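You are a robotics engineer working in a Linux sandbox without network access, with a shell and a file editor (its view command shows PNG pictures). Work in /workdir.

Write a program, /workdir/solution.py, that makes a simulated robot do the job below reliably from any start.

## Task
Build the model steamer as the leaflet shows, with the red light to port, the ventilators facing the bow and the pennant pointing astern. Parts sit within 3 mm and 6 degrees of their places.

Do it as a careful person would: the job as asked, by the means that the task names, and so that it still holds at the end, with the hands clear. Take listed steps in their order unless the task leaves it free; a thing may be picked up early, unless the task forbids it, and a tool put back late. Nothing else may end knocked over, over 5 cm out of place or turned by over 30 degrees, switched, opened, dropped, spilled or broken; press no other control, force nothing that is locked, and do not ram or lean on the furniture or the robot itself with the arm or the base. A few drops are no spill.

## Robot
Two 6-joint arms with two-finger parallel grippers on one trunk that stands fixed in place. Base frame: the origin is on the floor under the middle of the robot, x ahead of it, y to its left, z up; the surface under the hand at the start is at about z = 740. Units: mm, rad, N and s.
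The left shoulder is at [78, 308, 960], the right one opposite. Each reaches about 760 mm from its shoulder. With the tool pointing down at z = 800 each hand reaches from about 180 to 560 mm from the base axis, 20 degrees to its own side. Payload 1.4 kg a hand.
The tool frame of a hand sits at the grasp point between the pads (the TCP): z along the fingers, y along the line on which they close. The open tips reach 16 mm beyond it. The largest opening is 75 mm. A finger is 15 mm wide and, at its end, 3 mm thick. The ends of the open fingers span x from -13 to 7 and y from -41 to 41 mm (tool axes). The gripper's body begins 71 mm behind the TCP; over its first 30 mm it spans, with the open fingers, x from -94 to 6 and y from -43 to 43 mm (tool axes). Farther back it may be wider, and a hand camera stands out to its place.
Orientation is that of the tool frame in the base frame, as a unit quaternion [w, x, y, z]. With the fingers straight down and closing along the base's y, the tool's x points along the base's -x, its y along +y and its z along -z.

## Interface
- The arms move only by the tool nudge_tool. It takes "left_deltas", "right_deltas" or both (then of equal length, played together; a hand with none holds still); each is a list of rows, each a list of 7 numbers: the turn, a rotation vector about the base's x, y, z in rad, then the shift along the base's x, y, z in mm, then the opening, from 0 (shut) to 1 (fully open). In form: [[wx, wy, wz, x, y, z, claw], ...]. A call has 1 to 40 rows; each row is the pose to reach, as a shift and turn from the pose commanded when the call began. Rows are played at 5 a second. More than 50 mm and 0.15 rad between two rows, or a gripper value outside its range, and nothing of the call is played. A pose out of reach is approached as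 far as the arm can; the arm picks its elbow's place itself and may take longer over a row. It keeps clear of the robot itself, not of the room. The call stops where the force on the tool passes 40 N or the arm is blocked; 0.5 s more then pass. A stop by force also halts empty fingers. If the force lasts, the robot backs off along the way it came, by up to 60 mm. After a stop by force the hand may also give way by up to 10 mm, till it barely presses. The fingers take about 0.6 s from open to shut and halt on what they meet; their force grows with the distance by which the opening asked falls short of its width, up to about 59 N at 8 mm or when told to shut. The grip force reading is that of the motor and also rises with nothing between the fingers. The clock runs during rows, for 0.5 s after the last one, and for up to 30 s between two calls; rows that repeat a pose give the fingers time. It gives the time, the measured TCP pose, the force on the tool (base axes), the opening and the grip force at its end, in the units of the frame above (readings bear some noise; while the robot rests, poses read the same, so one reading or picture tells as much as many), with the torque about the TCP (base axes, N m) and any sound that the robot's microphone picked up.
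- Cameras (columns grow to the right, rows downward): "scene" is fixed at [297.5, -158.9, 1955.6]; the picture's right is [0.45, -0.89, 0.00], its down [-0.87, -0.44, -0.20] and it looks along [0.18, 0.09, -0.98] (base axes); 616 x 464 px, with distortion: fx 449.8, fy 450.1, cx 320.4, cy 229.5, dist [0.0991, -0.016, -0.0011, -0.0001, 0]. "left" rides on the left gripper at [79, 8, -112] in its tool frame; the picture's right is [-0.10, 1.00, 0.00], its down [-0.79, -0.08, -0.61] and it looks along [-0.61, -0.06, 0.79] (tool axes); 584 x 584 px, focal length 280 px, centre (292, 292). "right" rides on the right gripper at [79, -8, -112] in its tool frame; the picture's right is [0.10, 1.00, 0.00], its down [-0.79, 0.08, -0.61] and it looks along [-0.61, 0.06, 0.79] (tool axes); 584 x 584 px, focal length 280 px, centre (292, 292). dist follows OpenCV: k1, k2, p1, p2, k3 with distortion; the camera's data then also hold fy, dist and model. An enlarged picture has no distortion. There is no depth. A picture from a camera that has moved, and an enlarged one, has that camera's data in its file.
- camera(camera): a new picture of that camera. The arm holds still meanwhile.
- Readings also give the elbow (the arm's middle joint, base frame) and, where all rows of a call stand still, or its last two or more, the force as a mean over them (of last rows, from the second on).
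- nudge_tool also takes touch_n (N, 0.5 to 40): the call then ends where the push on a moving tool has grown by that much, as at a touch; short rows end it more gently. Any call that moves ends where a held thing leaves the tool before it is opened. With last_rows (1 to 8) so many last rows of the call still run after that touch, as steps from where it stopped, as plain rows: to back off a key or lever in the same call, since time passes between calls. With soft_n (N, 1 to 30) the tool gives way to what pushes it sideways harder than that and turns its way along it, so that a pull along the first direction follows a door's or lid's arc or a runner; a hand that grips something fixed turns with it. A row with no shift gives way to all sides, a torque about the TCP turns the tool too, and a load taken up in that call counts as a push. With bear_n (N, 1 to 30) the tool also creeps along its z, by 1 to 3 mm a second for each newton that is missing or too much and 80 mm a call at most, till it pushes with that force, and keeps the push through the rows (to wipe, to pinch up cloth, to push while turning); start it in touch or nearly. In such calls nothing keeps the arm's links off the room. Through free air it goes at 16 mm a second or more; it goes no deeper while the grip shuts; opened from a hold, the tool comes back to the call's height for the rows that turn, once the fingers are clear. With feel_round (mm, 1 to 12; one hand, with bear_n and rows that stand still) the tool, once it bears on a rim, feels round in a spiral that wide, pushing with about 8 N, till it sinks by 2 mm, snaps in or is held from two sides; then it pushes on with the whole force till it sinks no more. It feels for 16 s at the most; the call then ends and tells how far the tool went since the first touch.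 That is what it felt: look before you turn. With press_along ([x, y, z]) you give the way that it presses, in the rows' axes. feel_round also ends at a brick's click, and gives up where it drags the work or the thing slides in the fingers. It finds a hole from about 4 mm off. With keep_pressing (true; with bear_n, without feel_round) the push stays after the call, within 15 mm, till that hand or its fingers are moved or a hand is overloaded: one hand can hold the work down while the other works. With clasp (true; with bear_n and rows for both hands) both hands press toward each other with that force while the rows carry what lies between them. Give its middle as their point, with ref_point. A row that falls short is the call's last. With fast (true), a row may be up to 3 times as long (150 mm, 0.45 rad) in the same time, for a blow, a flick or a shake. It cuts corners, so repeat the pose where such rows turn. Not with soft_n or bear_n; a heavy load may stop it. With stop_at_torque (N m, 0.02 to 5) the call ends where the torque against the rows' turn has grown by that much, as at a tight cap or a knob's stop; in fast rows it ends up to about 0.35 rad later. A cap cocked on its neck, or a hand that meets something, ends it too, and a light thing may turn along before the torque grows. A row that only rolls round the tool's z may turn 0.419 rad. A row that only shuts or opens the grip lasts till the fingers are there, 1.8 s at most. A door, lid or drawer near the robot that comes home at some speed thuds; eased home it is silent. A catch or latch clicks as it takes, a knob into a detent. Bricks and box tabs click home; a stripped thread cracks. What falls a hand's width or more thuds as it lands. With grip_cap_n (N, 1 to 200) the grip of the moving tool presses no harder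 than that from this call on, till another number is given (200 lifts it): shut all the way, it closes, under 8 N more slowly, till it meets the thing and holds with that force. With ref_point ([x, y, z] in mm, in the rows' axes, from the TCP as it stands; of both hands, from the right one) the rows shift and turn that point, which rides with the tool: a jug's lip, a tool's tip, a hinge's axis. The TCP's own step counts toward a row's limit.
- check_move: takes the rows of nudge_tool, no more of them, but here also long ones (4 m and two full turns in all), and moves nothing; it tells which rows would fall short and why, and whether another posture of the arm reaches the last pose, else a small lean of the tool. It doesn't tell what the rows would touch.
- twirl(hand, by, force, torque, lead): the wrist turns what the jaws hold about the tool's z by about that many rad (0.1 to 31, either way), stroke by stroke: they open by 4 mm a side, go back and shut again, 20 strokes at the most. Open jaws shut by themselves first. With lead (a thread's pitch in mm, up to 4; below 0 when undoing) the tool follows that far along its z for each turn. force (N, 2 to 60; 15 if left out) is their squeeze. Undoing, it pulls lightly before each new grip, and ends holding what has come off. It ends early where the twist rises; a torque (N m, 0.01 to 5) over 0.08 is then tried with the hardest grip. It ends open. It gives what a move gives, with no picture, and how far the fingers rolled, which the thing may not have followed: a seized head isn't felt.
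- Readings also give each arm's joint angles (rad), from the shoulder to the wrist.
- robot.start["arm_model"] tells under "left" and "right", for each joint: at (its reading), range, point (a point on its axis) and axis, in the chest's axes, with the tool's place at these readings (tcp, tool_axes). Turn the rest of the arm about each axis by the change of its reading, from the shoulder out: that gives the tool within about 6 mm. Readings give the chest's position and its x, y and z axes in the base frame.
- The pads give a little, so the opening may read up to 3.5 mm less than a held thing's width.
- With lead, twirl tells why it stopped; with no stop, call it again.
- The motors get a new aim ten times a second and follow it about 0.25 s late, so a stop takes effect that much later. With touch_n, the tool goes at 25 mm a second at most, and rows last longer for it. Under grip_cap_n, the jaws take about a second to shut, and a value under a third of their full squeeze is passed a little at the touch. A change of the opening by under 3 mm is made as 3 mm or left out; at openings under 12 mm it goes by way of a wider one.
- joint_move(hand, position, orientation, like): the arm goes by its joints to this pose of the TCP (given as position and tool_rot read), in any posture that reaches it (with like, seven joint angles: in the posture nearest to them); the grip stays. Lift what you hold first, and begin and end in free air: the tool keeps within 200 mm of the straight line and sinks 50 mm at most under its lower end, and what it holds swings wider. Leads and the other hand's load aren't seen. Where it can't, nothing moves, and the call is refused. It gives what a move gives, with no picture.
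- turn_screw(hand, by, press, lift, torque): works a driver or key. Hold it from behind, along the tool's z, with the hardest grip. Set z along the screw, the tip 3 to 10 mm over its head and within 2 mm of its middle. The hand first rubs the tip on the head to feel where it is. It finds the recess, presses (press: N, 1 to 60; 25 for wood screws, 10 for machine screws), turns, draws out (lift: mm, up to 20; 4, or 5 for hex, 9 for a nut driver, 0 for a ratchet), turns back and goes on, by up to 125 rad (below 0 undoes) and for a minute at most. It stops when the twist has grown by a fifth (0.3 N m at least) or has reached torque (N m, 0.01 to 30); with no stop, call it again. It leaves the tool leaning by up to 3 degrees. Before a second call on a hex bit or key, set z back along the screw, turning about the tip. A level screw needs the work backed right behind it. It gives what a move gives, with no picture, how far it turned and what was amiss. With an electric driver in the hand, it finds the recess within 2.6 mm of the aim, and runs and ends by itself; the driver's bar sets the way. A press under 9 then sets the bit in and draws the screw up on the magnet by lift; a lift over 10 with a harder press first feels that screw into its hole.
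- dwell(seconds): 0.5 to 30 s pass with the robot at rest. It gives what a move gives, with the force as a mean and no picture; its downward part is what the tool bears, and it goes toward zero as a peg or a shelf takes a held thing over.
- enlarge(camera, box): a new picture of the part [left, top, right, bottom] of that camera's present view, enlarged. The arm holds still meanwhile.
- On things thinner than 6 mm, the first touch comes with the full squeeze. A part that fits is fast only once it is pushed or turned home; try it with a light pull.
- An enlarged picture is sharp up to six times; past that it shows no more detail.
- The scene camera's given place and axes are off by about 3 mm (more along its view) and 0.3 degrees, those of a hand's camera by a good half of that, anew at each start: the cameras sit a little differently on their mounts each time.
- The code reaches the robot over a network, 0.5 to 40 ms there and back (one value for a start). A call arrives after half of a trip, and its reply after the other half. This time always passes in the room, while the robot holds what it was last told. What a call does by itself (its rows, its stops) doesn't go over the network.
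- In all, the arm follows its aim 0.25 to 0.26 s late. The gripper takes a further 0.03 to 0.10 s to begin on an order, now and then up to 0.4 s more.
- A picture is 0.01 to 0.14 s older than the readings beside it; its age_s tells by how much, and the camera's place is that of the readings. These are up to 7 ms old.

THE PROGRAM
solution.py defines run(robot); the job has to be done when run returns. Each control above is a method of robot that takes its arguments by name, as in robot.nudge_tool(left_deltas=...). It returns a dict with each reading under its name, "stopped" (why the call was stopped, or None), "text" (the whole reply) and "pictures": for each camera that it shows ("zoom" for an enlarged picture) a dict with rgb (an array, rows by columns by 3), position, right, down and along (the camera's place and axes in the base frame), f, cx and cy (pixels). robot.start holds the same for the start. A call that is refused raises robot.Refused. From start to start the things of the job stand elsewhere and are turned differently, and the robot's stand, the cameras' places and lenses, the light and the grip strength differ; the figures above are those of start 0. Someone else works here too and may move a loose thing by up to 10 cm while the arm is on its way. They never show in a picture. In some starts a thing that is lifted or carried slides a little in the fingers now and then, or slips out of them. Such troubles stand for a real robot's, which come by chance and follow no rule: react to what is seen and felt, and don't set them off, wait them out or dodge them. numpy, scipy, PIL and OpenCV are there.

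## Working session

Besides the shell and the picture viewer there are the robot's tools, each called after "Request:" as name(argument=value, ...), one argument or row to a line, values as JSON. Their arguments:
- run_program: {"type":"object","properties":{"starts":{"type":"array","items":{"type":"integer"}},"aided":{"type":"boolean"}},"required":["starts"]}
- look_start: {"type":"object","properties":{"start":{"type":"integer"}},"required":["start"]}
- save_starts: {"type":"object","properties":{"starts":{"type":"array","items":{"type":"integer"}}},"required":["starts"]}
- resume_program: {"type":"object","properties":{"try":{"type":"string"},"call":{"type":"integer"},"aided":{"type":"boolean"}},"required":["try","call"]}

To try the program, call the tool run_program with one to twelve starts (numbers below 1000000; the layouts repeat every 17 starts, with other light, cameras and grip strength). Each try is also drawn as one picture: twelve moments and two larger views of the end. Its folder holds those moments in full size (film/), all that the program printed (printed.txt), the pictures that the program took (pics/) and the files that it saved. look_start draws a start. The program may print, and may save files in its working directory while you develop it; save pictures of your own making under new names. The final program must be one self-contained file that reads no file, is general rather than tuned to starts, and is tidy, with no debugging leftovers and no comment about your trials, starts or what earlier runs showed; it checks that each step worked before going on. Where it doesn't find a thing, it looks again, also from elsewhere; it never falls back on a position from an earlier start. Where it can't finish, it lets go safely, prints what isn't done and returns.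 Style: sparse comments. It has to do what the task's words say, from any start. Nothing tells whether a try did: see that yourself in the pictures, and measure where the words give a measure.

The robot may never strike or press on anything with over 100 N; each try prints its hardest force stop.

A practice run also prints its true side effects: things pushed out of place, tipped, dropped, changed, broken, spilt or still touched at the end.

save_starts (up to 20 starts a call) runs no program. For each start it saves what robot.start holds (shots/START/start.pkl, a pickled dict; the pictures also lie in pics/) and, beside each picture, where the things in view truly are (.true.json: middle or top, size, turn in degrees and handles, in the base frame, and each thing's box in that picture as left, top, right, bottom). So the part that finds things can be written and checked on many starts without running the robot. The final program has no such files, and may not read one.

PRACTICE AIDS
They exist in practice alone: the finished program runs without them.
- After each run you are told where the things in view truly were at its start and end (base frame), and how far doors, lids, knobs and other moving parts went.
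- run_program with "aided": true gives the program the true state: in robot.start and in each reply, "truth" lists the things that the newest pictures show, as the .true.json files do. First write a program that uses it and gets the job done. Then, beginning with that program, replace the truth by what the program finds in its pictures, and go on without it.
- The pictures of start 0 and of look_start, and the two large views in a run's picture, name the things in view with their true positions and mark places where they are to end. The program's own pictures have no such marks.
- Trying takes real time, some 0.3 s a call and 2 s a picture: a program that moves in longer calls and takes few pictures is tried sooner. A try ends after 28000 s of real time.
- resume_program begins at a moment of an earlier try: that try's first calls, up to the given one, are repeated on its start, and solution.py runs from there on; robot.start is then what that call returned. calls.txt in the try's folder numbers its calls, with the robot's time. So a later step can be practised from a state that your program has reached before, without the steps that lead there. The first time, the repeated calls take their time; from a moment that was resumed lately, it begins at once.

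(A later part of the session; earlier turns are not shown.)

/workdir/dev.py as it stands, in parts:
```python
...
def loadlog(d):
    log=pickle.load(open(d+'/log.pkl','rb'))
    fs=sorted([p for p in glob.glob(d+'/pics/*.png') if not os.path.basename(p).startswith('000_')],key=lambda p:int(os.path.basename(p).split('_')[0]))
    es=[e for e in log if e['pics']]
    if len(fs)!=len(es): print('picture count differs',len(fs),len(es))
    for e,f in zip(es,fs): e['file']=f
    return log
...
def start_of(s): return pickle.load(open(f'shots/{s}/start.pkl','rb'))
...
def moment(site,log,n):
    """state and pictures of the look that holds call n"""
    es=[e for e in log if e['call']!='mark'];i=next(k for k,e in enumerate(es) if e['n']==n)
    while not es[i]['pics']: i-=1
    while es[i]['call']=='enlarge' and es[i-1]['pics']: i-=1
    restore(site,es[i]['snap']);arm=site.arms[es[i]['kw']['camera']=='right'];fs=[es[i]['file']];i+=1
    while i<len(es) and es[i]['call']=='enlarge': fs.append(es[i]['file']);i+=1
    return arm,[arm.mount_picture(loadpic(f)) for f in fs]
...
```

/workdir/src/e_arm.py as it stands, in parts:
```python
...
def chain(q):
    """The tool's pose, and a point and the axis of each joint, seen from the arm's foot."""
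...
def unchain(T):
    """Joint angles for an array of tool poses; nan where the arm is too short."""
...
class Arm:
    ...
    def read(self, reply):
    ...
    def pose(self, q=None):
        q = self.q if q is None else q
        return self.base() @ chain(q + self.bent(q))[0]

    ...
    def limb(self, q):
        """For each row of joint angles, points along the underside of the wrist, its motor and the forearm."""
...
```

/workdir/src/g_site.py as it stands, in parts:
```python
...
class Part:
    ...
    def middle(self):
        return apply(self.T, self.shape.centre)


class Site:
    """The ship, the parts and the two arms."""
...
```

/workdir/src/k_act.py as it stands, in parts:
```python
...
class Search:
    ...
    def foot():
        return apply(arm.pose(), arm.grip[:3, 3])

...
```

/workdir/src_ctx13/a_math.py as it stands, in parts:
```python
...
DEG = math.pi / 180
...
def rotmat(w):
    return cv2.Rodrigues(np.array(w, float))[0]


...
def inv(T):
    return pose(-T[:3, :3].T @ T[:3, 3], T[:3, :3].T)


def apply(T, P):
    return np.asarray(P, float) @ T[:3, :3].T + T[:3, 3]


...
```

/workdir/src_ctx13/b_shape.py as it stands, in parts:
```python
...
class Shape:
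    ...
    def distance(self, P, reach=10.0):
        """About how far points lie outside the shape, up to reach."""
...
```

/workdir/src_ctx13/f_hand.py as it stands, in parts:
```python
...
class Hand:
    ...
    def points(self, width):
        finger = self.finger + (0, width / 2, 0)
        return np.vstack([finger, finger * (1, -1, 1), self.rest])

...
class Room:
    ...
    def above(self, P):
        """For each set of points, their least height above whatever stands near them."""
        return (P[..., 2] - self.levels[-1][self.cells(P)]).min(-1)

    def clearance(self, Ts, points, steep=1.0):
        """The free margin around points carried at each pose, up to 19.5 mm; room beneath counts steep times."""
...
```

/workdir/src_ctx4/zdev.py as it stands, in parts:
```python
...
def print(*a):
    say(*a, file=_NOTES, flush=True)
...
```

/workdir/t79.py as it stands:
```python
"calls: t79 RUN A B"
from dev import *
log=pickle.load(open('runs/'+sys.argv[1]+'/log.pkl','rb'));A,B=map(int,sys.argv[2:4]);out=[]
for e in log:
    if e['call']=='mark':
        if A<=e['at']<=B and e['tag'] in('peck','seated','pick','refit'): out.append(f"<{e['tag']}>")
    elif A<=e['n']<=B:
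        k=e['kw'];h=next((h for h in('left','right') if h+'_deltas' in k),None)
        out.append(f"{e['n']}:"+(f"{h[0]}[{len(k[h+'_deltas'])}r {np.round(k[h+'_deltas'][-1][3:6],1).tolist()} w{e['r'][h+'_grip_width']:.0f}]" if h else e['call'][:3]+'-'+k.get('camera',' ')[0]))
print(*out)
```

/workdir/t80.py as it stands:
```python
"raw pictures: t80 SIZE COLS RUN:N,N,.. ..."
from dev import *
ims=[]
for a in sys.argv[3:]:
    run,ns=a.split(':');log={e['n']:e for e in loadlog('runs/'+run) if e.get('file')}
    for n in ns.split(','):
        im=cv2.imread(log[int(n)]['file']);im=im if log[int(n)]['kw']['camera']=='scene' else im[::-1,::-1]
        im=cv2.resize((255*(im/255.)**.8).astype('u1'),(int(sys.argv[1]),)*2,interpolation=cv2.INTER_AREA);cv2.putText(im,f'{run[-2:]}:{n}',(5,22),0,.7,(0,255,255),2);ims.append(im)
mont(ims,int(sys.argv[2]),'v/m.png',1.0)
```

```bash
cd /workdir && export OMP_NUM_THREADS=1 OPENBLAS_NUM_THREADS=1 && cat nf.py; ls runs/027_start110; ls runs/027_start110/film; python3 t79.py 027_start110 425 446 | cut -c1-220
```

```text
"notes, without the lines of steps that went smoothly; nf.py RUNDIR [FROM TO]"
import sys,re
L=[l.rstrip() for l in open(f'runs/{sys.argv[1]}/notes.txt')]
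a,b=(int(sys.argv[2]),int(sys.argv[3])) if len(sys.argv)>2 else (-1,99)
groups=[[]];cur=-1;ids=[-1]
for l in L:
    m=re.match(r'STEP (\d+)',l)
    if m and int(m[1])!=cur: cur=int(m[1]);groups.append([]);ids.append(cur)
    groups[-1].append(re.sub(r'\s+',' ',re.sub(r'np.float64\(([^)]*)\)',r'\1',l)).replace('[ ','[').replace('. ',' ').replace('.]',']').replace('truth-belief','T-B'))
ok=[]
for k,g in zip(ids,groups):
    if not a<=k<=b: continue
    t='\n'.join(g)
    if k>=0 and not re.search('TROUBLE|False|NOT|peck [2-9]|NO PLAN|STOP|Error|INSPECT|missing',t) and 'seated' in t and t.count('slid')<2:
        ok.append(f"{k}:{t.count(' pick ')}/{t.count('peck')}"+' '.join(l[:70] for l in g if 'T-B placed' in l));continue
    if ok: print('ok',*ok);ok=[]
    last=[]
    for l in g:
        if l in last[-3:]: continue
        last.append(l);print(l[:125].replace('nudge_tool stopped in ','').replace('the commanded pose is now',''))
if ok: print('ok',*ok)
calls.txt
film
film.png
log.pkl
notes.txt
pics
printed.txt
solution.py
00_0s.png
01_79s.png
02_179s.png
03_299s.png
04_587s.png
05_912s.png
06_1258s.png
07_1595s.png
08_2195s.png
09_2710s.png
10_3522s.png
11_3732s.png
425:l[4r [0.5, 1.5, -2.2] w17] 426:l[4r [0.1, -0.9, 2.5] w17] 427:l[6r [4.1, -2.0, -22.5] w17] 428:l[4r [1.4, 0.9, -0.1] w17] 429:l[1r [0.0, 0.0, 0.0] w12] <pick> 430:l[9r [0.6, 0.7, 24.8] w12] 431:cam-l 432:enl-l 433:l[
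```

```bash
cd /workdir && export OMP_NUM_THREADS=1 OPENBLAS_NUM_THREADS=1 && cat dev.py | head -80; cat src/e_arm.py
```

```text
import sys,json,pickle,glob,os,time
import numpy as np
from types import SimpleNamespace as NS
np.set_printoptions(suppress=True,precision=2,linewidth=190)
for f in sorted(glob.glob('src/[a-y]_*.py')): exec(compile(open(f).read(),f,'exec'))
from mont import mont
note=print
def mark(*a,**k): pass
def watch(s): pass
def truth(*a,**k): pass
def survey_truth(s): pass
def loaddata(f):
    d=json.load(open(f.replace('.png','.json')));d['rgb']=cv2.imread(f)[...,::-1];return d
def loadpic(f):
    p=Picture(loaddata(f));p.file=f;return p
def draw(pic,bodies,blockers=(),flip=True,scale=1,label=None):
    im=(255*(np.clip(pic.rgb[...,::-1],0,255)/255.)**.75).astype('u1').copy()
    if scale!=1: im=cv2.resize(im,None,fx=scale,fy=scale,interpolation=cv2.INTER_CUBIC)
    bs=[(b[0],b[1],0.0) for b in bodies]
    for k,(s,T,_) in enumerate(bs):
        _,P,uv,n,d=outline(pic,s,T,[*bs[:k],*bs[k+1:],*blockers],spacing=4/scale,most=2500)
        for u in uv: cv2.circle(im,tuple(np.round(((u+.5)*scale-.5)*16).astype(int)),12,(255,0,255),-1,cv2.LINE_AA,4)
    if flip: im=im[::-1,::-1].copy()
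    if label: cv2.putText(im,label,(5,22),0,.7,(0,255,255),2)
    return im
def loadlog(d):
    log=pickle.load(open(d+'/log.pkl','rb'))
    fs=sorted([p for p in glob.glob(d+'/pics/*.png') if not os.path.basename(p).startswith('000_')],key=lambda p:int(os.path.basename(p).split('_')[0]))
    es=[e for e in log if e['pics']]
    if len(fs)!=len(es): print('picture count differs',len(fs),len(es))
    for e,f in zip(es,fs): e['file']=f
    return log
def survey_dir(s): return f'runs/{"010" if s<9 else "011"}_start{s}'
def start_of(s): return pickle.load(open(f'shots/{s}/start.pkl','rb'))
NAMES={'long saloon':'saloon','brass binnacle':'binnacle','red side light':'red light','green side light':'green light','cowl ventilator':'ventilator','lookout barrel':'lamp'}
def true_part(site,t):
    name=NAMES.get(t['name'],t['name'])
    if name not in site.kinds: return None
    k=site.kinds[name];R=rz(t['yaw']*DEG)
    p=Part(name,k,pose(np.array(t['centre'])-R@k.shape.centre,R));p.tilt=t['tilt'];p.centre=np.array(t['centre']);return p
def load_views(site,s):
    V=pickle.load(open(f'views/{s}.pkl','rb'));site.ship=V['ship'];fix=V['ship']@inv(V['true'])
    truth=[p for p in (true_part(site,t) for t in pickle.load(open('truth.pkl','rb'))[s]) if p]
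    for p in truth: p.T=fix@p.T;p.centre=apply(fix,p.centre)
    for v in V['views']:
        v['pics']=[loadpic(f) for f in v['files']]
        for p in v['pics']: p.T=v['T']
        v['hands']=[]
        if v['hand']:
            for p in v['pics']: p.hand=site.hand.bodies(inv(p.T)@v['tool'],v['width'],1.2)
    return V['views'],truth

import hashlib
_fg=find_grasps
def find_grasps(kind,hand):
    key=hashlib.md5((open('src/f_hand.py').read().split('class Grasps')[1]+repr((kind.shape.points.sum(),kind.pinch_at.tolist(),list(kind.pinch_turns),list(kind.leans),kind.widest,hand.body.points.sum()))).encode()).hexdigest()
    f=f'/tmp/g_{key}.pkl'
    if os.path.exists(f): return pickle.load(open(f,'rb'))
    g=_fg(kind,hand);pickle.dump(g,open(f,'wb'));return g

def restore(site,snap):
    site.ship,site.scene,site.surveyed=snap['ship'],snap['scene'],snap['surveyed'];site.parts=[];site.mislaid=[]
    for n,T,step in snap['parts']:
        p=Part(n,site.kinds[n],T.copy());p.step=step;site.parts.append(p)
    for a,d in zip(site.arms,snap['arms']):
        for k,v in d.items(): setattr(a,k,v.copy() if hasattr(v,'copy') else v)
        a.held=None if d['held'] is None else site.parts[d['held']]
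def moment(site,log,n):
    """state and pictures of the look that holds call n"""
    es=[e for e in log if e['call']!='mark'];i=next(k for k,e in enumerate(es) if e['n']==n)
    while not es[i]['pics']: i-=1
    while es[i]['call']=='enlarge' and es[i-1]['pics']: i-=1
    restore(site,es[i]['snap']);arm=site.arms[es[i]['kw']['camera']=='right'];fs=[es[i]['file']];i+=1
    while i<len(es) and es[i]['call']=='enlarge': fs.append(es[i]['file']);i+=1
    return arm,[arm.mount_picture(loadpic(f)) for f in fs]
def bench(site,c,key='snap'):
    restore(site,c[key]);arm=site.arms[c['hand']=='right'];return arm,[arm.mount_picture(loadpic(f)) for f in c['files']]
def cases(pat='*'): return [c for f in sorted(glob.glob(f'bench/{pat}.pkl')) for c in pickle.load(open(f,'rb'))]
def versus(c,part,T):
    "truth less belief: centre, yaw, tilt"

# ---------------------------------------------------------------- the arms

LOWEST = np.array([-140, -80, 27, -86, -86, -116]) * DEG
HIGHEST = np.array([140, 112, 154, 86, 86, 116]) * DEG
FRICTION = np.array([0.28, 0.95, 0.5, 0.5, 0.5, 0.4]) * DEG
SCATTER = np.array([0.13, 0.2, 0.25, 0.17, 0.13, 0.1]) * DEG
BACKLASH = 0.125 * DEG
STIFFNESS = np.array([80, 80, 80, 10, 10, 10]) * 1000.0
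WRIST_TO_TCP = np.array([44.0, 0.0, 166.35])
FOREARM, CRANK = math.hypot(60, 245), math.atan2(60, 245)
OPEN = 75.0
ASIDE, WATCHING = (65, 0, 90, 75, 0, 0), (38, 13, 88, 63, 66, 70)


def chain(q):
    """The tool's pose, and a point and the axis of each joint, seen from the arm's foot."""
    A = rz(q[0])
    shoulder = 20 * A[:, 0]
    elbow = shoulder + A @ ry(q[1]) @ (0, 0, 264)
    wrist = elbow + A @ ry(q[1] + q[2]) @ (-60, 0, 245)
    link = A @ ry(q[1] + q[2] + q[3])
    knuckle = wrist + 74 * link[:, 2]
    R = link @ rx(q[4]) @ rz(q[5])
    return (pose(knuckle + R @ WRIST_TO_TCP, R), np.array([np.zeros(3), shoulder, elbow, wrist, knuckle, knuckle]),
            np.array([UP, A[:, 1], A[:, 1], A[:, 1], link[:, 0], R[:, 2]]))


def unchain(T):
    """Joint angles for an array of tool poses; nan where the arm is too short."""
    R = T[..., :3, :3]
    w = T[..., :3, 3] - R @ WRIST_TO_TCP
    swing = np.arctan2(w[..., 1], w[..., 0])
    c, s = np.cos(swing)[..., None], np.sin(swing)[..., None]
    out, across = c * R[..., 0, :] + s * R[..., 1, :], c * R[..., 1, :] - s * R[..., 0, :]
    pitch = np.arctan2(out[..., 2], R[..., 2, 2]) % (2 * math.pi)
    x, z = np.hypot(w[..., 0], w[..., 1]) - 20 - 74 * np.sin(pitch), w[..., 2] - 74 * np.cos(pitch)
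    with np.errstate(invalid='ignore'):
        bend = np.arccos((x * x + z * z - 264 ** 2 - FOREARM ** 2) / (2 * 264 * FOREARM))
    lift = np.arctan2(x, z) - np.arctan2(FOREARM * np.sin(bend), 264 + FOREARM * np.cos(bend))
    return np.stack([swing, lift, bend + CRANK, pitch - lift - bend - CRANK,
                     -np.arcsin(np.clip(across[..., 2], -1, 1)), np.arctan2(across[..., 0], across[..., 1])], -1)


def leeway(q):
    """Degrees to the nearest joint limit."""
    return np.nan_to_num(np.minimum(q - LOWEST, HIGHEST - q).min(-1) / DEG, nan=-99.0)


def weight_torques(q):
    upper, fore, hand = np.sin(q[..., 1]), np.sin(q[..., 1] + q[..., 2] - CRANK), np.sin(q[..., 1:4].sum(-1))
    return np.stack([8.2 * upper + 4.7 * fore + 1.5 * hand, 4.7 * fore + 1.5 * hand, 1.5 * hand], -1)


def tool(p, yaw=0.0, tilt=0.0):
    return pose(p, rz(yaw) @ ry(math.pi - tilt))


class Trouble(Exception):
    """A step went wrong; the job looks again and goes on from what it sees."""


class Arm:
    """One arm. It learns from its pictures how far the real hand is from where the motors say."""

    FOOT, JOINTS, SAG, MOUNT, PLAY, SLACK = (slice(a, b) for a, b in ((0, 6), (6, 12), (12, 15), (15, 21), (21, 27), (27, 30)))
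    DOUBT = np.r_[[0.6 * DEG] * 3, 10, 10, 8, np.array([1, 1, 1.2, 3.5, 3, 3.5]) * DEG, np.array([0.03, 0.07, 0.25]) * DEG,
                  [0.2 * DEG] * 3, [1.7] * 3, np.array([0.13, 0.06, 0.06, 0.1, 0.13, 0.1]) * DEG, [0.35] * 3]

    def __init__(self, robot, hand, gripper):
        self.robot, self.hand, self.gripper, self.side = robot, hand, gripper, 1.0 if hand == 'left' else -1.0
        self.foot = pose((60, 300 * self.side, 960))
        self.error, self.cov = np.zeros(30), np.diag(self.DOUBT ** 2)
        self.error[self.SAG] = np.array([0.05, 0.1, 0.65]) * DEG
        self.q, self.lost, self.bias, self.mate, self.resting = None, 0.0, np.zeros(6), None, False
        self.read(robot.start)
        first = robot.start['pictures'][hand]
        self.mount = inv(self.foot @ chain(self.q)[0]) @ camera_pose(first)
        self.f, self.size = first['f'], len(first['rgb'])
        self.aim, self.claw, self.squeeze, self.fingers_found = self.q.copy(), 1.0, 200, False
        self.held, self.grasp, self.grip, self.grip_doubt, self.in_step = None, None, None, None, False

    def angles(self, q, doubt, told):
        """Refines joint angles, doubtful by so many degrees, by the tool's pose as told."""
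        T, points, axes = chain(q)
        J, W = np.c_[axes, np.cross(axes, T[:3, 3] - points)].T, spread(0.05, 0.08)
        return q + np.linalg.solve(J.T @ W @ J + np.eye(6) / (doubt * DEG) ** 2, J.T @ W @ gap(self.foot @ T, told))

    def read(self, reply):
        j, s = reply[self.hand + '_joint angles'], -self.side
        q = np.array([s * j[0], j[1], j[3], j[4], s * (j[5] - math.pi / 2), s * j[6]])
        w, *xyz = reply[self.hand + '_tool_rot']
        told = pose(reply[self.hand + '_position'], Rotation.from_quat([*xyz, w]).as_matrix())
        self.width, q = float(reply[self.hand + '_grip_width']), self.angles(q, 0.04, told)
        if self.q is not None:
            moved = np.abs(q - self.q)
            self.lost = np.clip(self.lost - 0.9 * (q[0] - self.q[0]), -BACKLASH, BACKLASH)
            keep = np.ones(30)
            keep[self.PLAY] = np.exp(-moved / (1.0 * DEG) - moved.max() / (30 * DEG))
            keep[self.SLACK] = math.exp(-moved.max() / (10 * DEG))
            self.error *= keep
            self.cov = self.cov * np.outer(keep, keep) + np.diag(self.DOUBT ** 2 * (1 - keep ** 2))
        self.q, self.oriented, self.twin = q, False, None

    def onlooker(self):
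        """A copy that finds itself in its pictures without teaching the arm; it lasts until the arm moves."""
        if self.twin is None:
            self.twin = copy.copy(self)
            self.twin.resting = True
            self.twin.error, self.twin.cov = self.error.copy(), self.cov + np.diag(self.DOUBT ** 2) / 36
        return self.twin

    def bent(self, q):
        out = self.error[self.JOINTS] + self.error[self.PLAY] + 0 * q
        out[..., 0] += self.lost
        out[..., 1:4] += weight_torques(q) * self.error[self.SAG]
        return out

    def base(self):
        e = self.error
        return pose(self.foot[:3, 3] + e[3:6] + e[self.SLACK], rotmat(e[:3]))

    def pose(self, q=None):
        q = self.q if q is None else q
        return self.base() @ chain(q + self.bent(q))[0]

    def eye(self):
        e = self.error[self.MOUNT]
        return twist(e, self.mount[:3, 3]) @ self.mount

    def solve(self, T):
        q = unchain(inv(self.base()) @ T)
        return q - self.bent(q - self.error[self.JOINTS])

    def jacobian(self, point, q=None):
        q = self.q if q is None else q
        base = self.base()
        _, points, axes = chain(q + self.bent(q))
        axes = axes @ base[:3, :3].T
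        return np.c_[axes, np.cross(axes, point - apply(base, points))].T

    def limb(self, q):
        """For each row of joint angles, points along the underside of the wrist, its motor and the forearm."""
        q = q + self.bent(q)
        upper, fore, link = (np.stack([np.sin(a), np.cos(a)], -1) for a in (q[:, 1], q[:, 1:3].sum(1) - CRANK, q[:, 1:4].sum(1)))
        wrist = 264 * upper + FOREARM * fore + (20, 0)
        motor = [wrist + 74 * link + k * link[:, ::-1] * (-1, 1) for k in (0, 40, 78)]
        line = np.stack([*motor, wrist + 37 * link, *[wrist - k * fore for k in (0, 35, 70, 110)]], 1)
        c, s = np.cos(q[:, :1]), np.sin(q[:, :1])
        return apply(self.base(), np.concatenate([np.stack([c * line[..., 0] - s * y, s * line[..., 0] + c * y, line[..., 1] - 42], -1)
                                                  for y in (-22, 22)], 1))

    def posture(self, degrees):
        """Joint angles given for the left arm."""
        return np.multiply(degrees, (self.side, 1, 1, 1, self.side, self.side)) * DEG

    def links(self, q):
        """The whole arm, roughly, as bodies."""
        T, joints, _ = chain(q)
        bars = [pose(a, Rotation.align_vectors([b - a], [UP])[0].as_matrix()) for a, b in zip(joints[1:3], joints[2:4])]
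        return [(self.gripper.link, self.foot @ bar, 0.0) for bar in (*bars, T @ pose((-38, 0, -275)))]

    def sensitivity(self, point, with_arm=True):
        """How each unknown error turns the camera about a point and shifts it there."""
        T, J = self.pose(), self.jacobian(point)
        R, lens = T[:3, :3], apply(T, self.mount[:3, 3])
        H = np.zeros((6, 30))
        H[:3, 15:18], H[3:, 15:18], H[3:, 18:21] = R, np.cross(R.T, point - lens).T, R
        if with_arm:
            H[:3, :3], H[3:, :3] = np.eye(3), np.cross(np.eye(3), point - self.foot[:3, 3]).T
            H[3:, 3:6] = H[3:, self.SLACK] = np.eye(3)
            H[:, self.JOINTS] = H[:, self.PLAY] = J
            H[:, self.SAG] = J[:, 1:4] * weight_torques(self.q)
        return H

    def learn(self, camera, pivot, info, with_arm=True):
        """Takes in where the camera was found, from evidence of that weight about the pivot."""
        H = self.sensitivity(pivot, with_arm)
        S, gain = H @ self.cov @ H.T, self.cov @ H.T
        before = self.pose()
        for _ in range(3):
            now = (self.pose() if with_arm else before) @ self.eye()
            self.error += gain @ np.linalg.solve(S, motion(camera @ inv(now), pivot))
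        self.cov -= gain @ np.linalg.solve(info @ S + np.eye(6), info) @ gain.T
        self.cov = (self.cov + self.cov.T) / 2

    def camera(self):
        return self.pose() @ self.eye()

    def doubt(self, pivot, with_arm=True):
        H = self.sensitivity(pivot, with_arm)
        return H @ self.cov @ H.T

    def play(self, path, opening=None, **options):
        """Commands a row of joint angles after another, with more rows between those that lie too far apart."""
        if opening is not None:
            self.claw = min(1.0, max(0.0, opening / OPEN))
        path = list(path)
        while path:
            origin, last, rows = chain(self.aim)[0], self.aim, [np.zeros(6)]
            while path and len(rows) <= 40 and norm(rows[-1][:3]) < 2:
                row = gap(origin, chain(path[0])[0])
                if max(norm((row - rows[-1])[:3]), norm((row - rows[-1])[3:]) * 0.003, np.abs(path[0] - last).max()) > 0.145:
                    path.insert(0, (last + path[0]) / 2)
                else:
                    rows.append(row)
                    last = path.pop(0)
            reply = self.robot.nudge_tool(**{self.hand + '_deltas': [[*row.tolist(), self.claw] for row in rows[1:]]}, **options)
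            self.read(reply)
            self.aim = np.array(last)
            if reply['stopped'] or np.abs(self.q - self.aim).max() > 10 * DEG:
                self.aim, self.in_step = self.q.copy(), False
                raise Trouble(f"the arm stopped short: {reply['stopped']}")
            if self.held and self.width < 2.5:
                raise Trouble('the part has left the fingers')

    def jump(self, q):
        """Goes to joint angles by an absolute order, which also tells what the arm is aiming at."""
        T = self.foot @ chain(q)[0]
        x, y, z, w = Rotation.from_matrix(T[:3, :3]).as_quat().tolist()
        s = -self.side
        like = [float(a) for a in (s * q[0], q[1], 0, q[2], q[3], s * q[4] + math.pi / 2, s * q[5])]
        with contextlib.suppress(self.robot.Refused):
            self.read(self.robot.joint_move(hand=self.hand, position=T[:3, 3].tolist(), orientation=[w, x, y, z], like=like))
            self.aim, self.in_step = np.array(q), True

    def rows(self, via, step):
        """Splits a path in joint space into rows of about step mm."""
        path, last = [], via[0]
        for q in via[1:]:
            move = gap(chain(last)[0], chain(q)[0])
            n = int(max(norm(move[3:]) / step, norm(move[:3]) / (0.003 * step), np.abs(q - last).max() / (0.003 * step))) + 1
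            path += [last + (q - last) * (i + 1) / n for i in range(n)]
            last = q
        return path

    def leaning(self, via, step):
        """Rows through joint angles that lean into each joint's friction on the way."""
        path = np.array([self.q, *self.rows([self.q, *via], step)])
        lean = FRICTION * np.clip(np.diff(path, axis=0) / (0.04 * DEG), -1, 1)
        return [self.q + lean[0], *(path[1:] + lean)]

    def follow(self, via, step=35.0, opening=None, free=True):
        """Moves through joint angles; in free air it learns how far the joints come to rest from their aim."""
        ahead = self.leaning(via, step)
        self.bias *= math.exp(-norm(via[-1] - self.q) / (40 * DEG))
        self.play([*ahead, ahead[-1], via[-1]] - self.bias, opening)
        miss = (self.q - via[-1]) * free
        self.bias = np.clip(self.bias + 0.7 * (miss - np.clip(miss, -SCATTER / 2, SCATTER / 2)), -1.5 * DEG, 1.5 * DEG)

    def glide(self, T, step=8.0):
        """Moves the tool along a straight line, as far as it reaches."""
        start = self.pose()
        move = gap(start, T)
        n = int(norm(move[3:]) / 10) + 1
        via = self.solve(np.array([twist(move * (i + 1) / n, start[:3, 3]) @ start for i in range(n)]))
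        via = list(itertools.takewhile(lambda q: leeway(q) > min(-4, leeway(self.q) - 1) and q[2] > min(LOWEST[2], self.q[2] - DEG), via))
        if via:
            self.follow(via, step)

    def lowered(self, depth):
        """The joint angles that lower the tool by the shoulder alone; friction holds the other joints where they are."""
        return self.q - np.eye(6)[1] * depth / self.jacobian(self.pose()[:3, 3])[5, 1]

    def press(self, q, point, force, stir):
        """Moves to joint angles, presses down there at a point while stirring sideways (both in N), and eases off."""
        ahead = self.leaning([q], 2.5)
        give = self.jacobian(point, q)[3:].T / STIFFNESS[:, None]
        loads = [-UP * force * k for k in (0, 0.4, 0.8)] + [rz(k * math.pi / 3) @ (stir, 0, -force) for k in range(7)]
        way = [*ahead, *[ahead[-1] + give @ load for load in (*loads, loads[2])], q]
        self.play(way - self.bias)

    def trim(self, offset, T, weight, tries):
        """Brings the frame at offset from the tool to the pose T, by as few joints as will do, until the weighted error is below one."""
        for tried in range(tries):
            now = self.pose() @ offset
            miss, J = weight @ gap(now, T), weight @ self.jacobian(now[:3, 3])
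            if norm(miss) < 1 + 0.12 * tried:
                return
            options = []
            for count in range(1, 7):
                for joints in map(list, itertools.combinations(range(6), count)):
                    A, dq = J[:, joints], np.zeros(6)
                    dq[joints] = np.linalg.solve(A.T @ A + np.eye(count) / (2 * DEG) ** 2, A.T @ miss)
                    scatter = norm(A, axis=0) * np.hypot(SCATTER[joints], 0.15 * dq[joints])
                    blocked = leeway(self.q + dq) < min(0, leeway(self.q))
                    options.append((norm(miss - J @ dq) ** 2 + norm(scatter) ** 2 + 1e3 * blocked, dq))
            dq = min(options, key=lambda option: option[0])[1]
            dq *= min(1, 3 * DEG / np.abs(dq).max())
            dq[0] += (self.lost + math.copysign(BACKLASH, dq[0])) * bool(dq[0])
            self.follow([self.q + dq], 8.0)

    def picture(self, data):
        if self.resting:  # it creeps meanwhile
            self.q = self.angles(self.q, 0.5, camera_pose(data) @ inv(self.mount))
        return self.mount_picture(Picture(data))

    def mount_picture(self, pic):
        pic.T = self.camera()
        mate = inv(pic.T) @ self.mate.pose()
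        pic.hand = [*self.gripper.bodies(inv(self.eye()), self.width, 1.2),
                    *self.gripper.bodies(mate, self.mate.width, 1.8)[:2], (self.gripper.body, mate, 4.0)]
        return pic

    def shoot(self):
        return self.picture(self.robot.camera(camera=self.hand)['pictures'][self.hand])

    def enlarge(self, centre, half):
        half = min(max(half, self.size / 12), self.size / 2)
        centre = np.clip(centre, half, self.size - half)
        box = [int(round(v)) for v in (*(centre - half), *(centre + half))]
        return self.picture(self.robot.enlarge(camera=self.hand, box=box)['pictures']['zoom'])

    def zoom(self, point, radius):
        x, y, depth = apply(inv(self.camera()), point)
        return self.enlarge(self.size / 2 + self.f * np.array([x, y]) / depth, self.f * radius / depth)
```

```bash
cd /workdir && export OMP_NUM_THREADS=1 OPENBLAS_NUM_THREADS=1 && python3 t79.py 027_start110 433 447 | fold -w 200; python3 nf.py 027_start110 8 8 | head -40
```

```text
433:l[24r [168.4, -12.1, 184.0] w12] 434:l[11r [92.2, 111.3, -97.1] w12] 435:cam-l 436:enl-l 437:l[7r [-1.4, -1.5, -17.2] w12] 438:l[4r [-1.7, -3.2, 0.5] w12] 439:l[7r [-1.0, 0.2, -7.3] w12] 440:l[1r 
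[0.0, 0.0, 0.0] w17] 441:l[16r [-44.1, 5.7, 8.5] w17] 442:l[28r [-130.4, 507.2, 190.2] w75] 443:r[20r [137.9, 321.0, -169.9] w26] 444:cam-r 445:enl-r <refit> 446:r[7r [17.5, 3.4, -7.3] w26] 447:r[4r [
1.1, -3.3, 0.0] w26]
STEP 8 n 416 pick red light l w14 t7>6 ln-4 e39/63 fr6/9 c58 ->[112 -246 6]t90
 changed [2.81 5.05 -0.23 0.61 -0.74 0.3 ]
STEP 8 n 420 pick red light l w13 t12>78 ln0 e43/54 fr2/9 c55 ->[110 -10 91]t0
STEP 8 n 432 hold red light l w13 t80>80 ln0 e72/72 fr3/3 c13 ->[110 -10 91]t0
STEP 8 n 442 pick red light r w13 t66>66 ln0 e102/49 fr12/0 c27
 lost? 0.38 5 0.39
STEP 8 n 452 hold red light r w12 t66>66 ln3 e58/58 fr0/0 c21
 lost? 0.22 9 0.23
 orient 0.22 1608 9 False
TROUBLE 455 the ship cannot be made out
STEP 8 n 457 hold red light r w12 t66>66 ln3 e58/58 fr0/0 c21
 lost? 0.22 6 0.21
 orient 0.22 1589 6 False
TROUBLE 460 the ship cannot be made out
STEP 8 n 462 hold red light r w12 t66>0 ln-0 e54/78 fr0/20 c25 ->[308 -139 8]t66
STEP 8 n 470 pick red light r w14 t7>72 ln8 e90/63 fr20/0 c26
 changed [21.97 10.02 -2.05 13.65 -1.83 -7.92]
STEP 8 n 473 pick red light r w14 t25>66 ln-3 e58/41 fr2/0 c42
STEP 8 n 485 hold red light r w12 t25>24 ln-0 e58/77 fr0/8 c74 ->[84 -247 6]t90
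STEP 8 n 492 pick red light r w13 t24>66 ln1 e80/34 fr5/0 c48
STEP 8 n 501 hold red light r w13 t64>64 ln-1 e51/51 fr0/0 c23
 lost? 0.18 6 0.22
 orient 0.18 1692 6 False
TROUBLE 505 the ship cannot be made out
STEP 8 n 507 hold red light r w13 t64>64 ln-1 e51/51 fr0/0 c23
 lost? 0.23 3 0.24
 orient 0.23 1597 3 False
TROUBLE 510 the ship cannot be made out
STEP 8 n 512 hold red light r w12 t63>0 ln0 e47/71 fr0/20 c25 ->[143 -139 8]t67
STEP 8 n 520 pick red light r w14 t6>72 ln8 e72/63 fr20/0 c29
 changed [20.01 12.28 1.96 3.84 -6.42 -7.79]
STEP 8 n 523 pick red light r w13 t6>84 ln0 e72/112 fr4/10 c67 ->[110 -10 91]t0
STEP 8 n 533 hold red light r w12 t84>84 ln0 e113/113 fr11/11 c7 ->[110 -10 91]t0
 lost? 0.26 8 0.26
 orient 0.26 1552 8 False
STEP 8 n 540 pick red light r w14 t72>72 ln8 e108/63 fr12/0 c33
 lost? 0.29 6 0.31
 orient 0.29 1583 6 False
STEP 8 n 549 hold red light r w13 t72>72 ln5 e65/65 fr0/0 c20
 lost? 0.19 2 0.22
```

```bash
cd /workdir && export OMP_NUM_THREADS=1 OPENBLAS_NUM_THREADS=1 && cat > t103.py <<'E'
"rows of a call against the room: t103 RUN N"
from dev import *
d='runs/'+sys.argv[1];log=loadlog(d);site=Site(NS(start=start_of(0)));n=int(sys.argv[2])
es=[e for e in log if e['call']!='mark'];i=next(k for k,e in enumerate(es) if e['n']==n)
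e=es[i];hand='right' if 'right_deltas' in e['kw'] else 'left'
moment(site,log,n);arm=site.arms[hand=='right']
for x in es[i-8:i]:
    if 'r' in x and x['r'] and hand+'_position' in x['r']: arm.read(x['r'])
print(e.keys(), {k:v for k,v in e['r'].items() if k.startswith(hand) or k in('t','stopped')}, es[i-1]['r'].get('t'))
arm.held=None
room=site.room();T0=arm.foot@chain(arm.q)[0]
print([(p.name,p.step,p.middle().round()) for p in site.parts])
for row in e['kw'][hand+'_deltas']:
    row=np.array(row);T=T0.copy();T[:3,:3]=rotmat(row[:3])@T0[:3,:3];T[:3,3]+=row[3:6]
    q=unchain(inv(arm.foot)@T);Tt=arm.pose(q);H=site.hand.points(75)
    ds=[(s.distance(apply(inv(B)@Tt,H),60),nm) for nm,s,B in [('slip',site.slipway,site.ship)]+[(p.name,p.shape,p.T) for p in site.parts]]
    dd,nm=min(ds,key=lambda a:a[0].min())
    print((q/DEG).round(),Tt[:3,3].round(),room.clearance(Tt[None],H).round(1),room.above(arm.limb(q[None])).round(),nm,dd.min().round(1),H[dd.argmin()].round())
E
python3 t103.py 027_start110 442
```

```text
dict_keys(['call', 'kw', 'n', 'snap', 'pics', 'r']) {'stopped': None, 't': 766.2, 'left_position': [430.4, 419.5, 1053.1], 'left_tool_rot': [0.505, 0.302, 0.778, -0.221], 'left_ft_force': [-1.6, -4.1, -2.0], 'left_torque': [0.08, 0.02, 0.02], 'left_grip_width': 75.0, 'left_grasp_force': 0.1, 'left_joint angles': [-0.665, 0.223, 0.0, 1.538, 1.105, 0.421, -1.229], 'left_elbow': [122.1, 347.8, 1216.9], "left joints allow a turn about the tool's z of": [0.698, -3.491]} 759.6
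[('foremast', None, array([ 384., -213.,  827.])), ('mainmast', None, array([ 385., -263.,  823.])), ('flagstaff', None, array([ 384., -330.,  792.])), ('hatch cover', None, array([ 388., -145.,  758.])), ('stern cabin', None, array([490., 282., 761.])), ('hatch cover', None, array([396.,  22., 757.])), ('capstan', None, array([536., 203., 760.])), ('lamp', None, array([712., 345., 748.])), ('green light', None, array([ 582., -446.,  749.])), ('binnacle', None, array([722., 326., 747.])), ('saloon', 0, array([625.,  22., 849.])), ('boat deck', 1, array([625.,  22., 880.])), ('wheelhouse', 2, array([625., -41., 886.])), ('funnel', 3, array([625.,   8., 916.])), ('lifeboat', 4, array([663.,  69., 879.])), ('lifeboat', 5, array([587.,  69., 879.])), ('ventilator', 6, array([663.,  -1., 889.])), ('ventilator', 7, array([587.,  -1., 889.])), ('red light', None, array([ 343., -185.,  766.]))]
[-47.  56.  87. -40. -39.  -7.] [558. -86. 859.] [-16.6] [132.] boat deck -1.8 [-7. 41. 14.]
[-47.  53.  87. -40. -39.  -7.] [561. -89. 891.] [6.8] [162.] boat deck 7.7 [ 6. 38. 16.]
[-47.  50.  87. -41. -39.  -7.] [562. -92. 923.] [19.5] [179.] wheelhouse 26.3 [ 6. 38. 16.]
[-47.  47.  87. -41. -39.  -7.] [562. -93. 956.] [19.5] [203.] wheelhouse 52.0 [ 6. 38. 16.]
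[-47.  43.  87. -41. -39.  -7.] [562. -92. 988.] [19.5] [226.] slip 60.0 [-23.  38.  -7.]
[-47.  40.  88. -41. -39.  -7.] [ 560.  -91. 1020.] [19.5] [248.] slip 60.0 [-23.  38.  -7.]
[-47.  37.  88. -41. -39.  -7.] [ 556.  -88. 1052.] [19.5] [269.] slip 60.0 [-23.  38.  -7.]
[-44.  37.  88. -38. -36.  -4.] [ 569.  -71. 1046.] [19.5] [273.] slip 60.0 [-23.  38.  -7.]
[-42.  36.  88. -34. -33.  -2.] [ 581.  -53. 1040.] [19.5] [277.] slip 60.0 [-23.  38.  -7.]
[-37.  35.  88. -29. -27.   2.] [ 601.  -17. 1033.] [19.5] [280.] slip 60.0 [-23.  38.  -7.]
[-32.  33.  88. -23. -21.   7.] [ 616.   20. 1025.] [19.5] [290.] slip 60.0 [-23.  38.  -7.]
[-28.  32.  88. -17. -16.  11.] [ 626.   58. 1017.] [19.5] [303.] funnel 48.9 [  6. -41.  13.]
[-23.  31.  88. -12. -10.  15.] [ 631.   97. 1010.] [19.5] [307.] funnel 52.2 [  6. -41.  13.]
[-18.  29.  88.  -6.  -4.  20.] [ 632.  136. 1003.] [19.5] [311.] slip 60.0 [-23.  38.  -7.]
[-14.  28.  88.  -0.   2.  24.] [628. 173. 997.] [19.5] [315.] slip 60.0 [-23.  38.  -7.]
[-9. 26. 88.  6.  8. 28.] [620. 209. 992.] [19.5] [297.] slip 60.0 [-23.  38.  -7.]
[-4. 25. 88. 11. 14. 33.] [607. 243. 989.] [19.5] [300.] slip 60.0 [-23.  38.  -7.]
[ 1. 24. 89. 17. 19. 37.] [592. 274. 987.] [19.5] [304.] slip 60.0 [-23.  38.  -7.]
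[ 5. 22. 89. 23. 25. 41.] [573. 302. 987.] [19.5] [331.] slip 60.0 [-23.  38.  -7.]
[10. 21. 89. 29. 31. 45.] [553. 327. 990.] [19.5] [336.] slip 60.0 [-23.  38.  -7.]
[15. 19. 89. 34. 37. 50.] [531. 349. 995.] [19.5] [340.] slip 60.0 [-23.  38.  -7.]
[19. 18. 89. 40. 43. 54.] [ 508.  368. 1002.] [19.5] [345.] slip 60.0 [-23.  38.  -7.]
[24. 16. 89. 46. 49. 58.] [ 485.  384. 1012.] [19.5] [360.] slip 60.0 [-23.  38.  -7.]
[29. 15. 89. 52. 54. 63.] [ 463.  397. 1024.] [19.5] [365.] slip 60.0 [-23.  38.  -7.]
[34. 14. 89. 57. 60. 67.] [ 442.  409. 1039.] [19.5] [370.] slip 60.0 [-23.  38.  -7.]
[38. 12. 89. 63. 66. 71.] [ 421.  419. 1056.] [19.5] [376.] slip 60.0 [-23.  38.  -7.]
[38. 12. 89. 63. 66. 71.] [ 421.  419. 1056.] [19.5] [376.] slip 60.0 [-23.  38.  -7.]
[38. 13. 89. 63. 66. 71.] [ 425.  421. 1052.] [19.5] [373.] slip 60.0 [-23.  38.  -7.]
```

```bash
cd /workdir && export OMP_NUM_THREADS=1 OPENBLAS_NUM_THREADS=1 && rm -f v/m.png && python3 t80.py 580 2 027_start110:435,436,444,445; ls -la v/m.png; grep -n -E "^ *(43[5-9]|44[0-5])\b" runs/027_start110/calls.txt | cut -c1-250
```

```text
-rw-r--r-- 1 agent agent 1743271 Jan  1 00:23 v/m.png
435:435 748.4 s camera
436:436 748.5 s enlarge
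437:437 751.3 s nudge_tool
438:438 752.7 s nudge_tool
439:439 754.6 s nudge_tool
440:440 755.9 s nudge_tool
441:441 759.6 s nudge_tool
442:442 766.2 s nudge_tool
443:443 770.9 s nudge_tool
444:444 770.9 s camera
445:445 771.0 s enlarge
```

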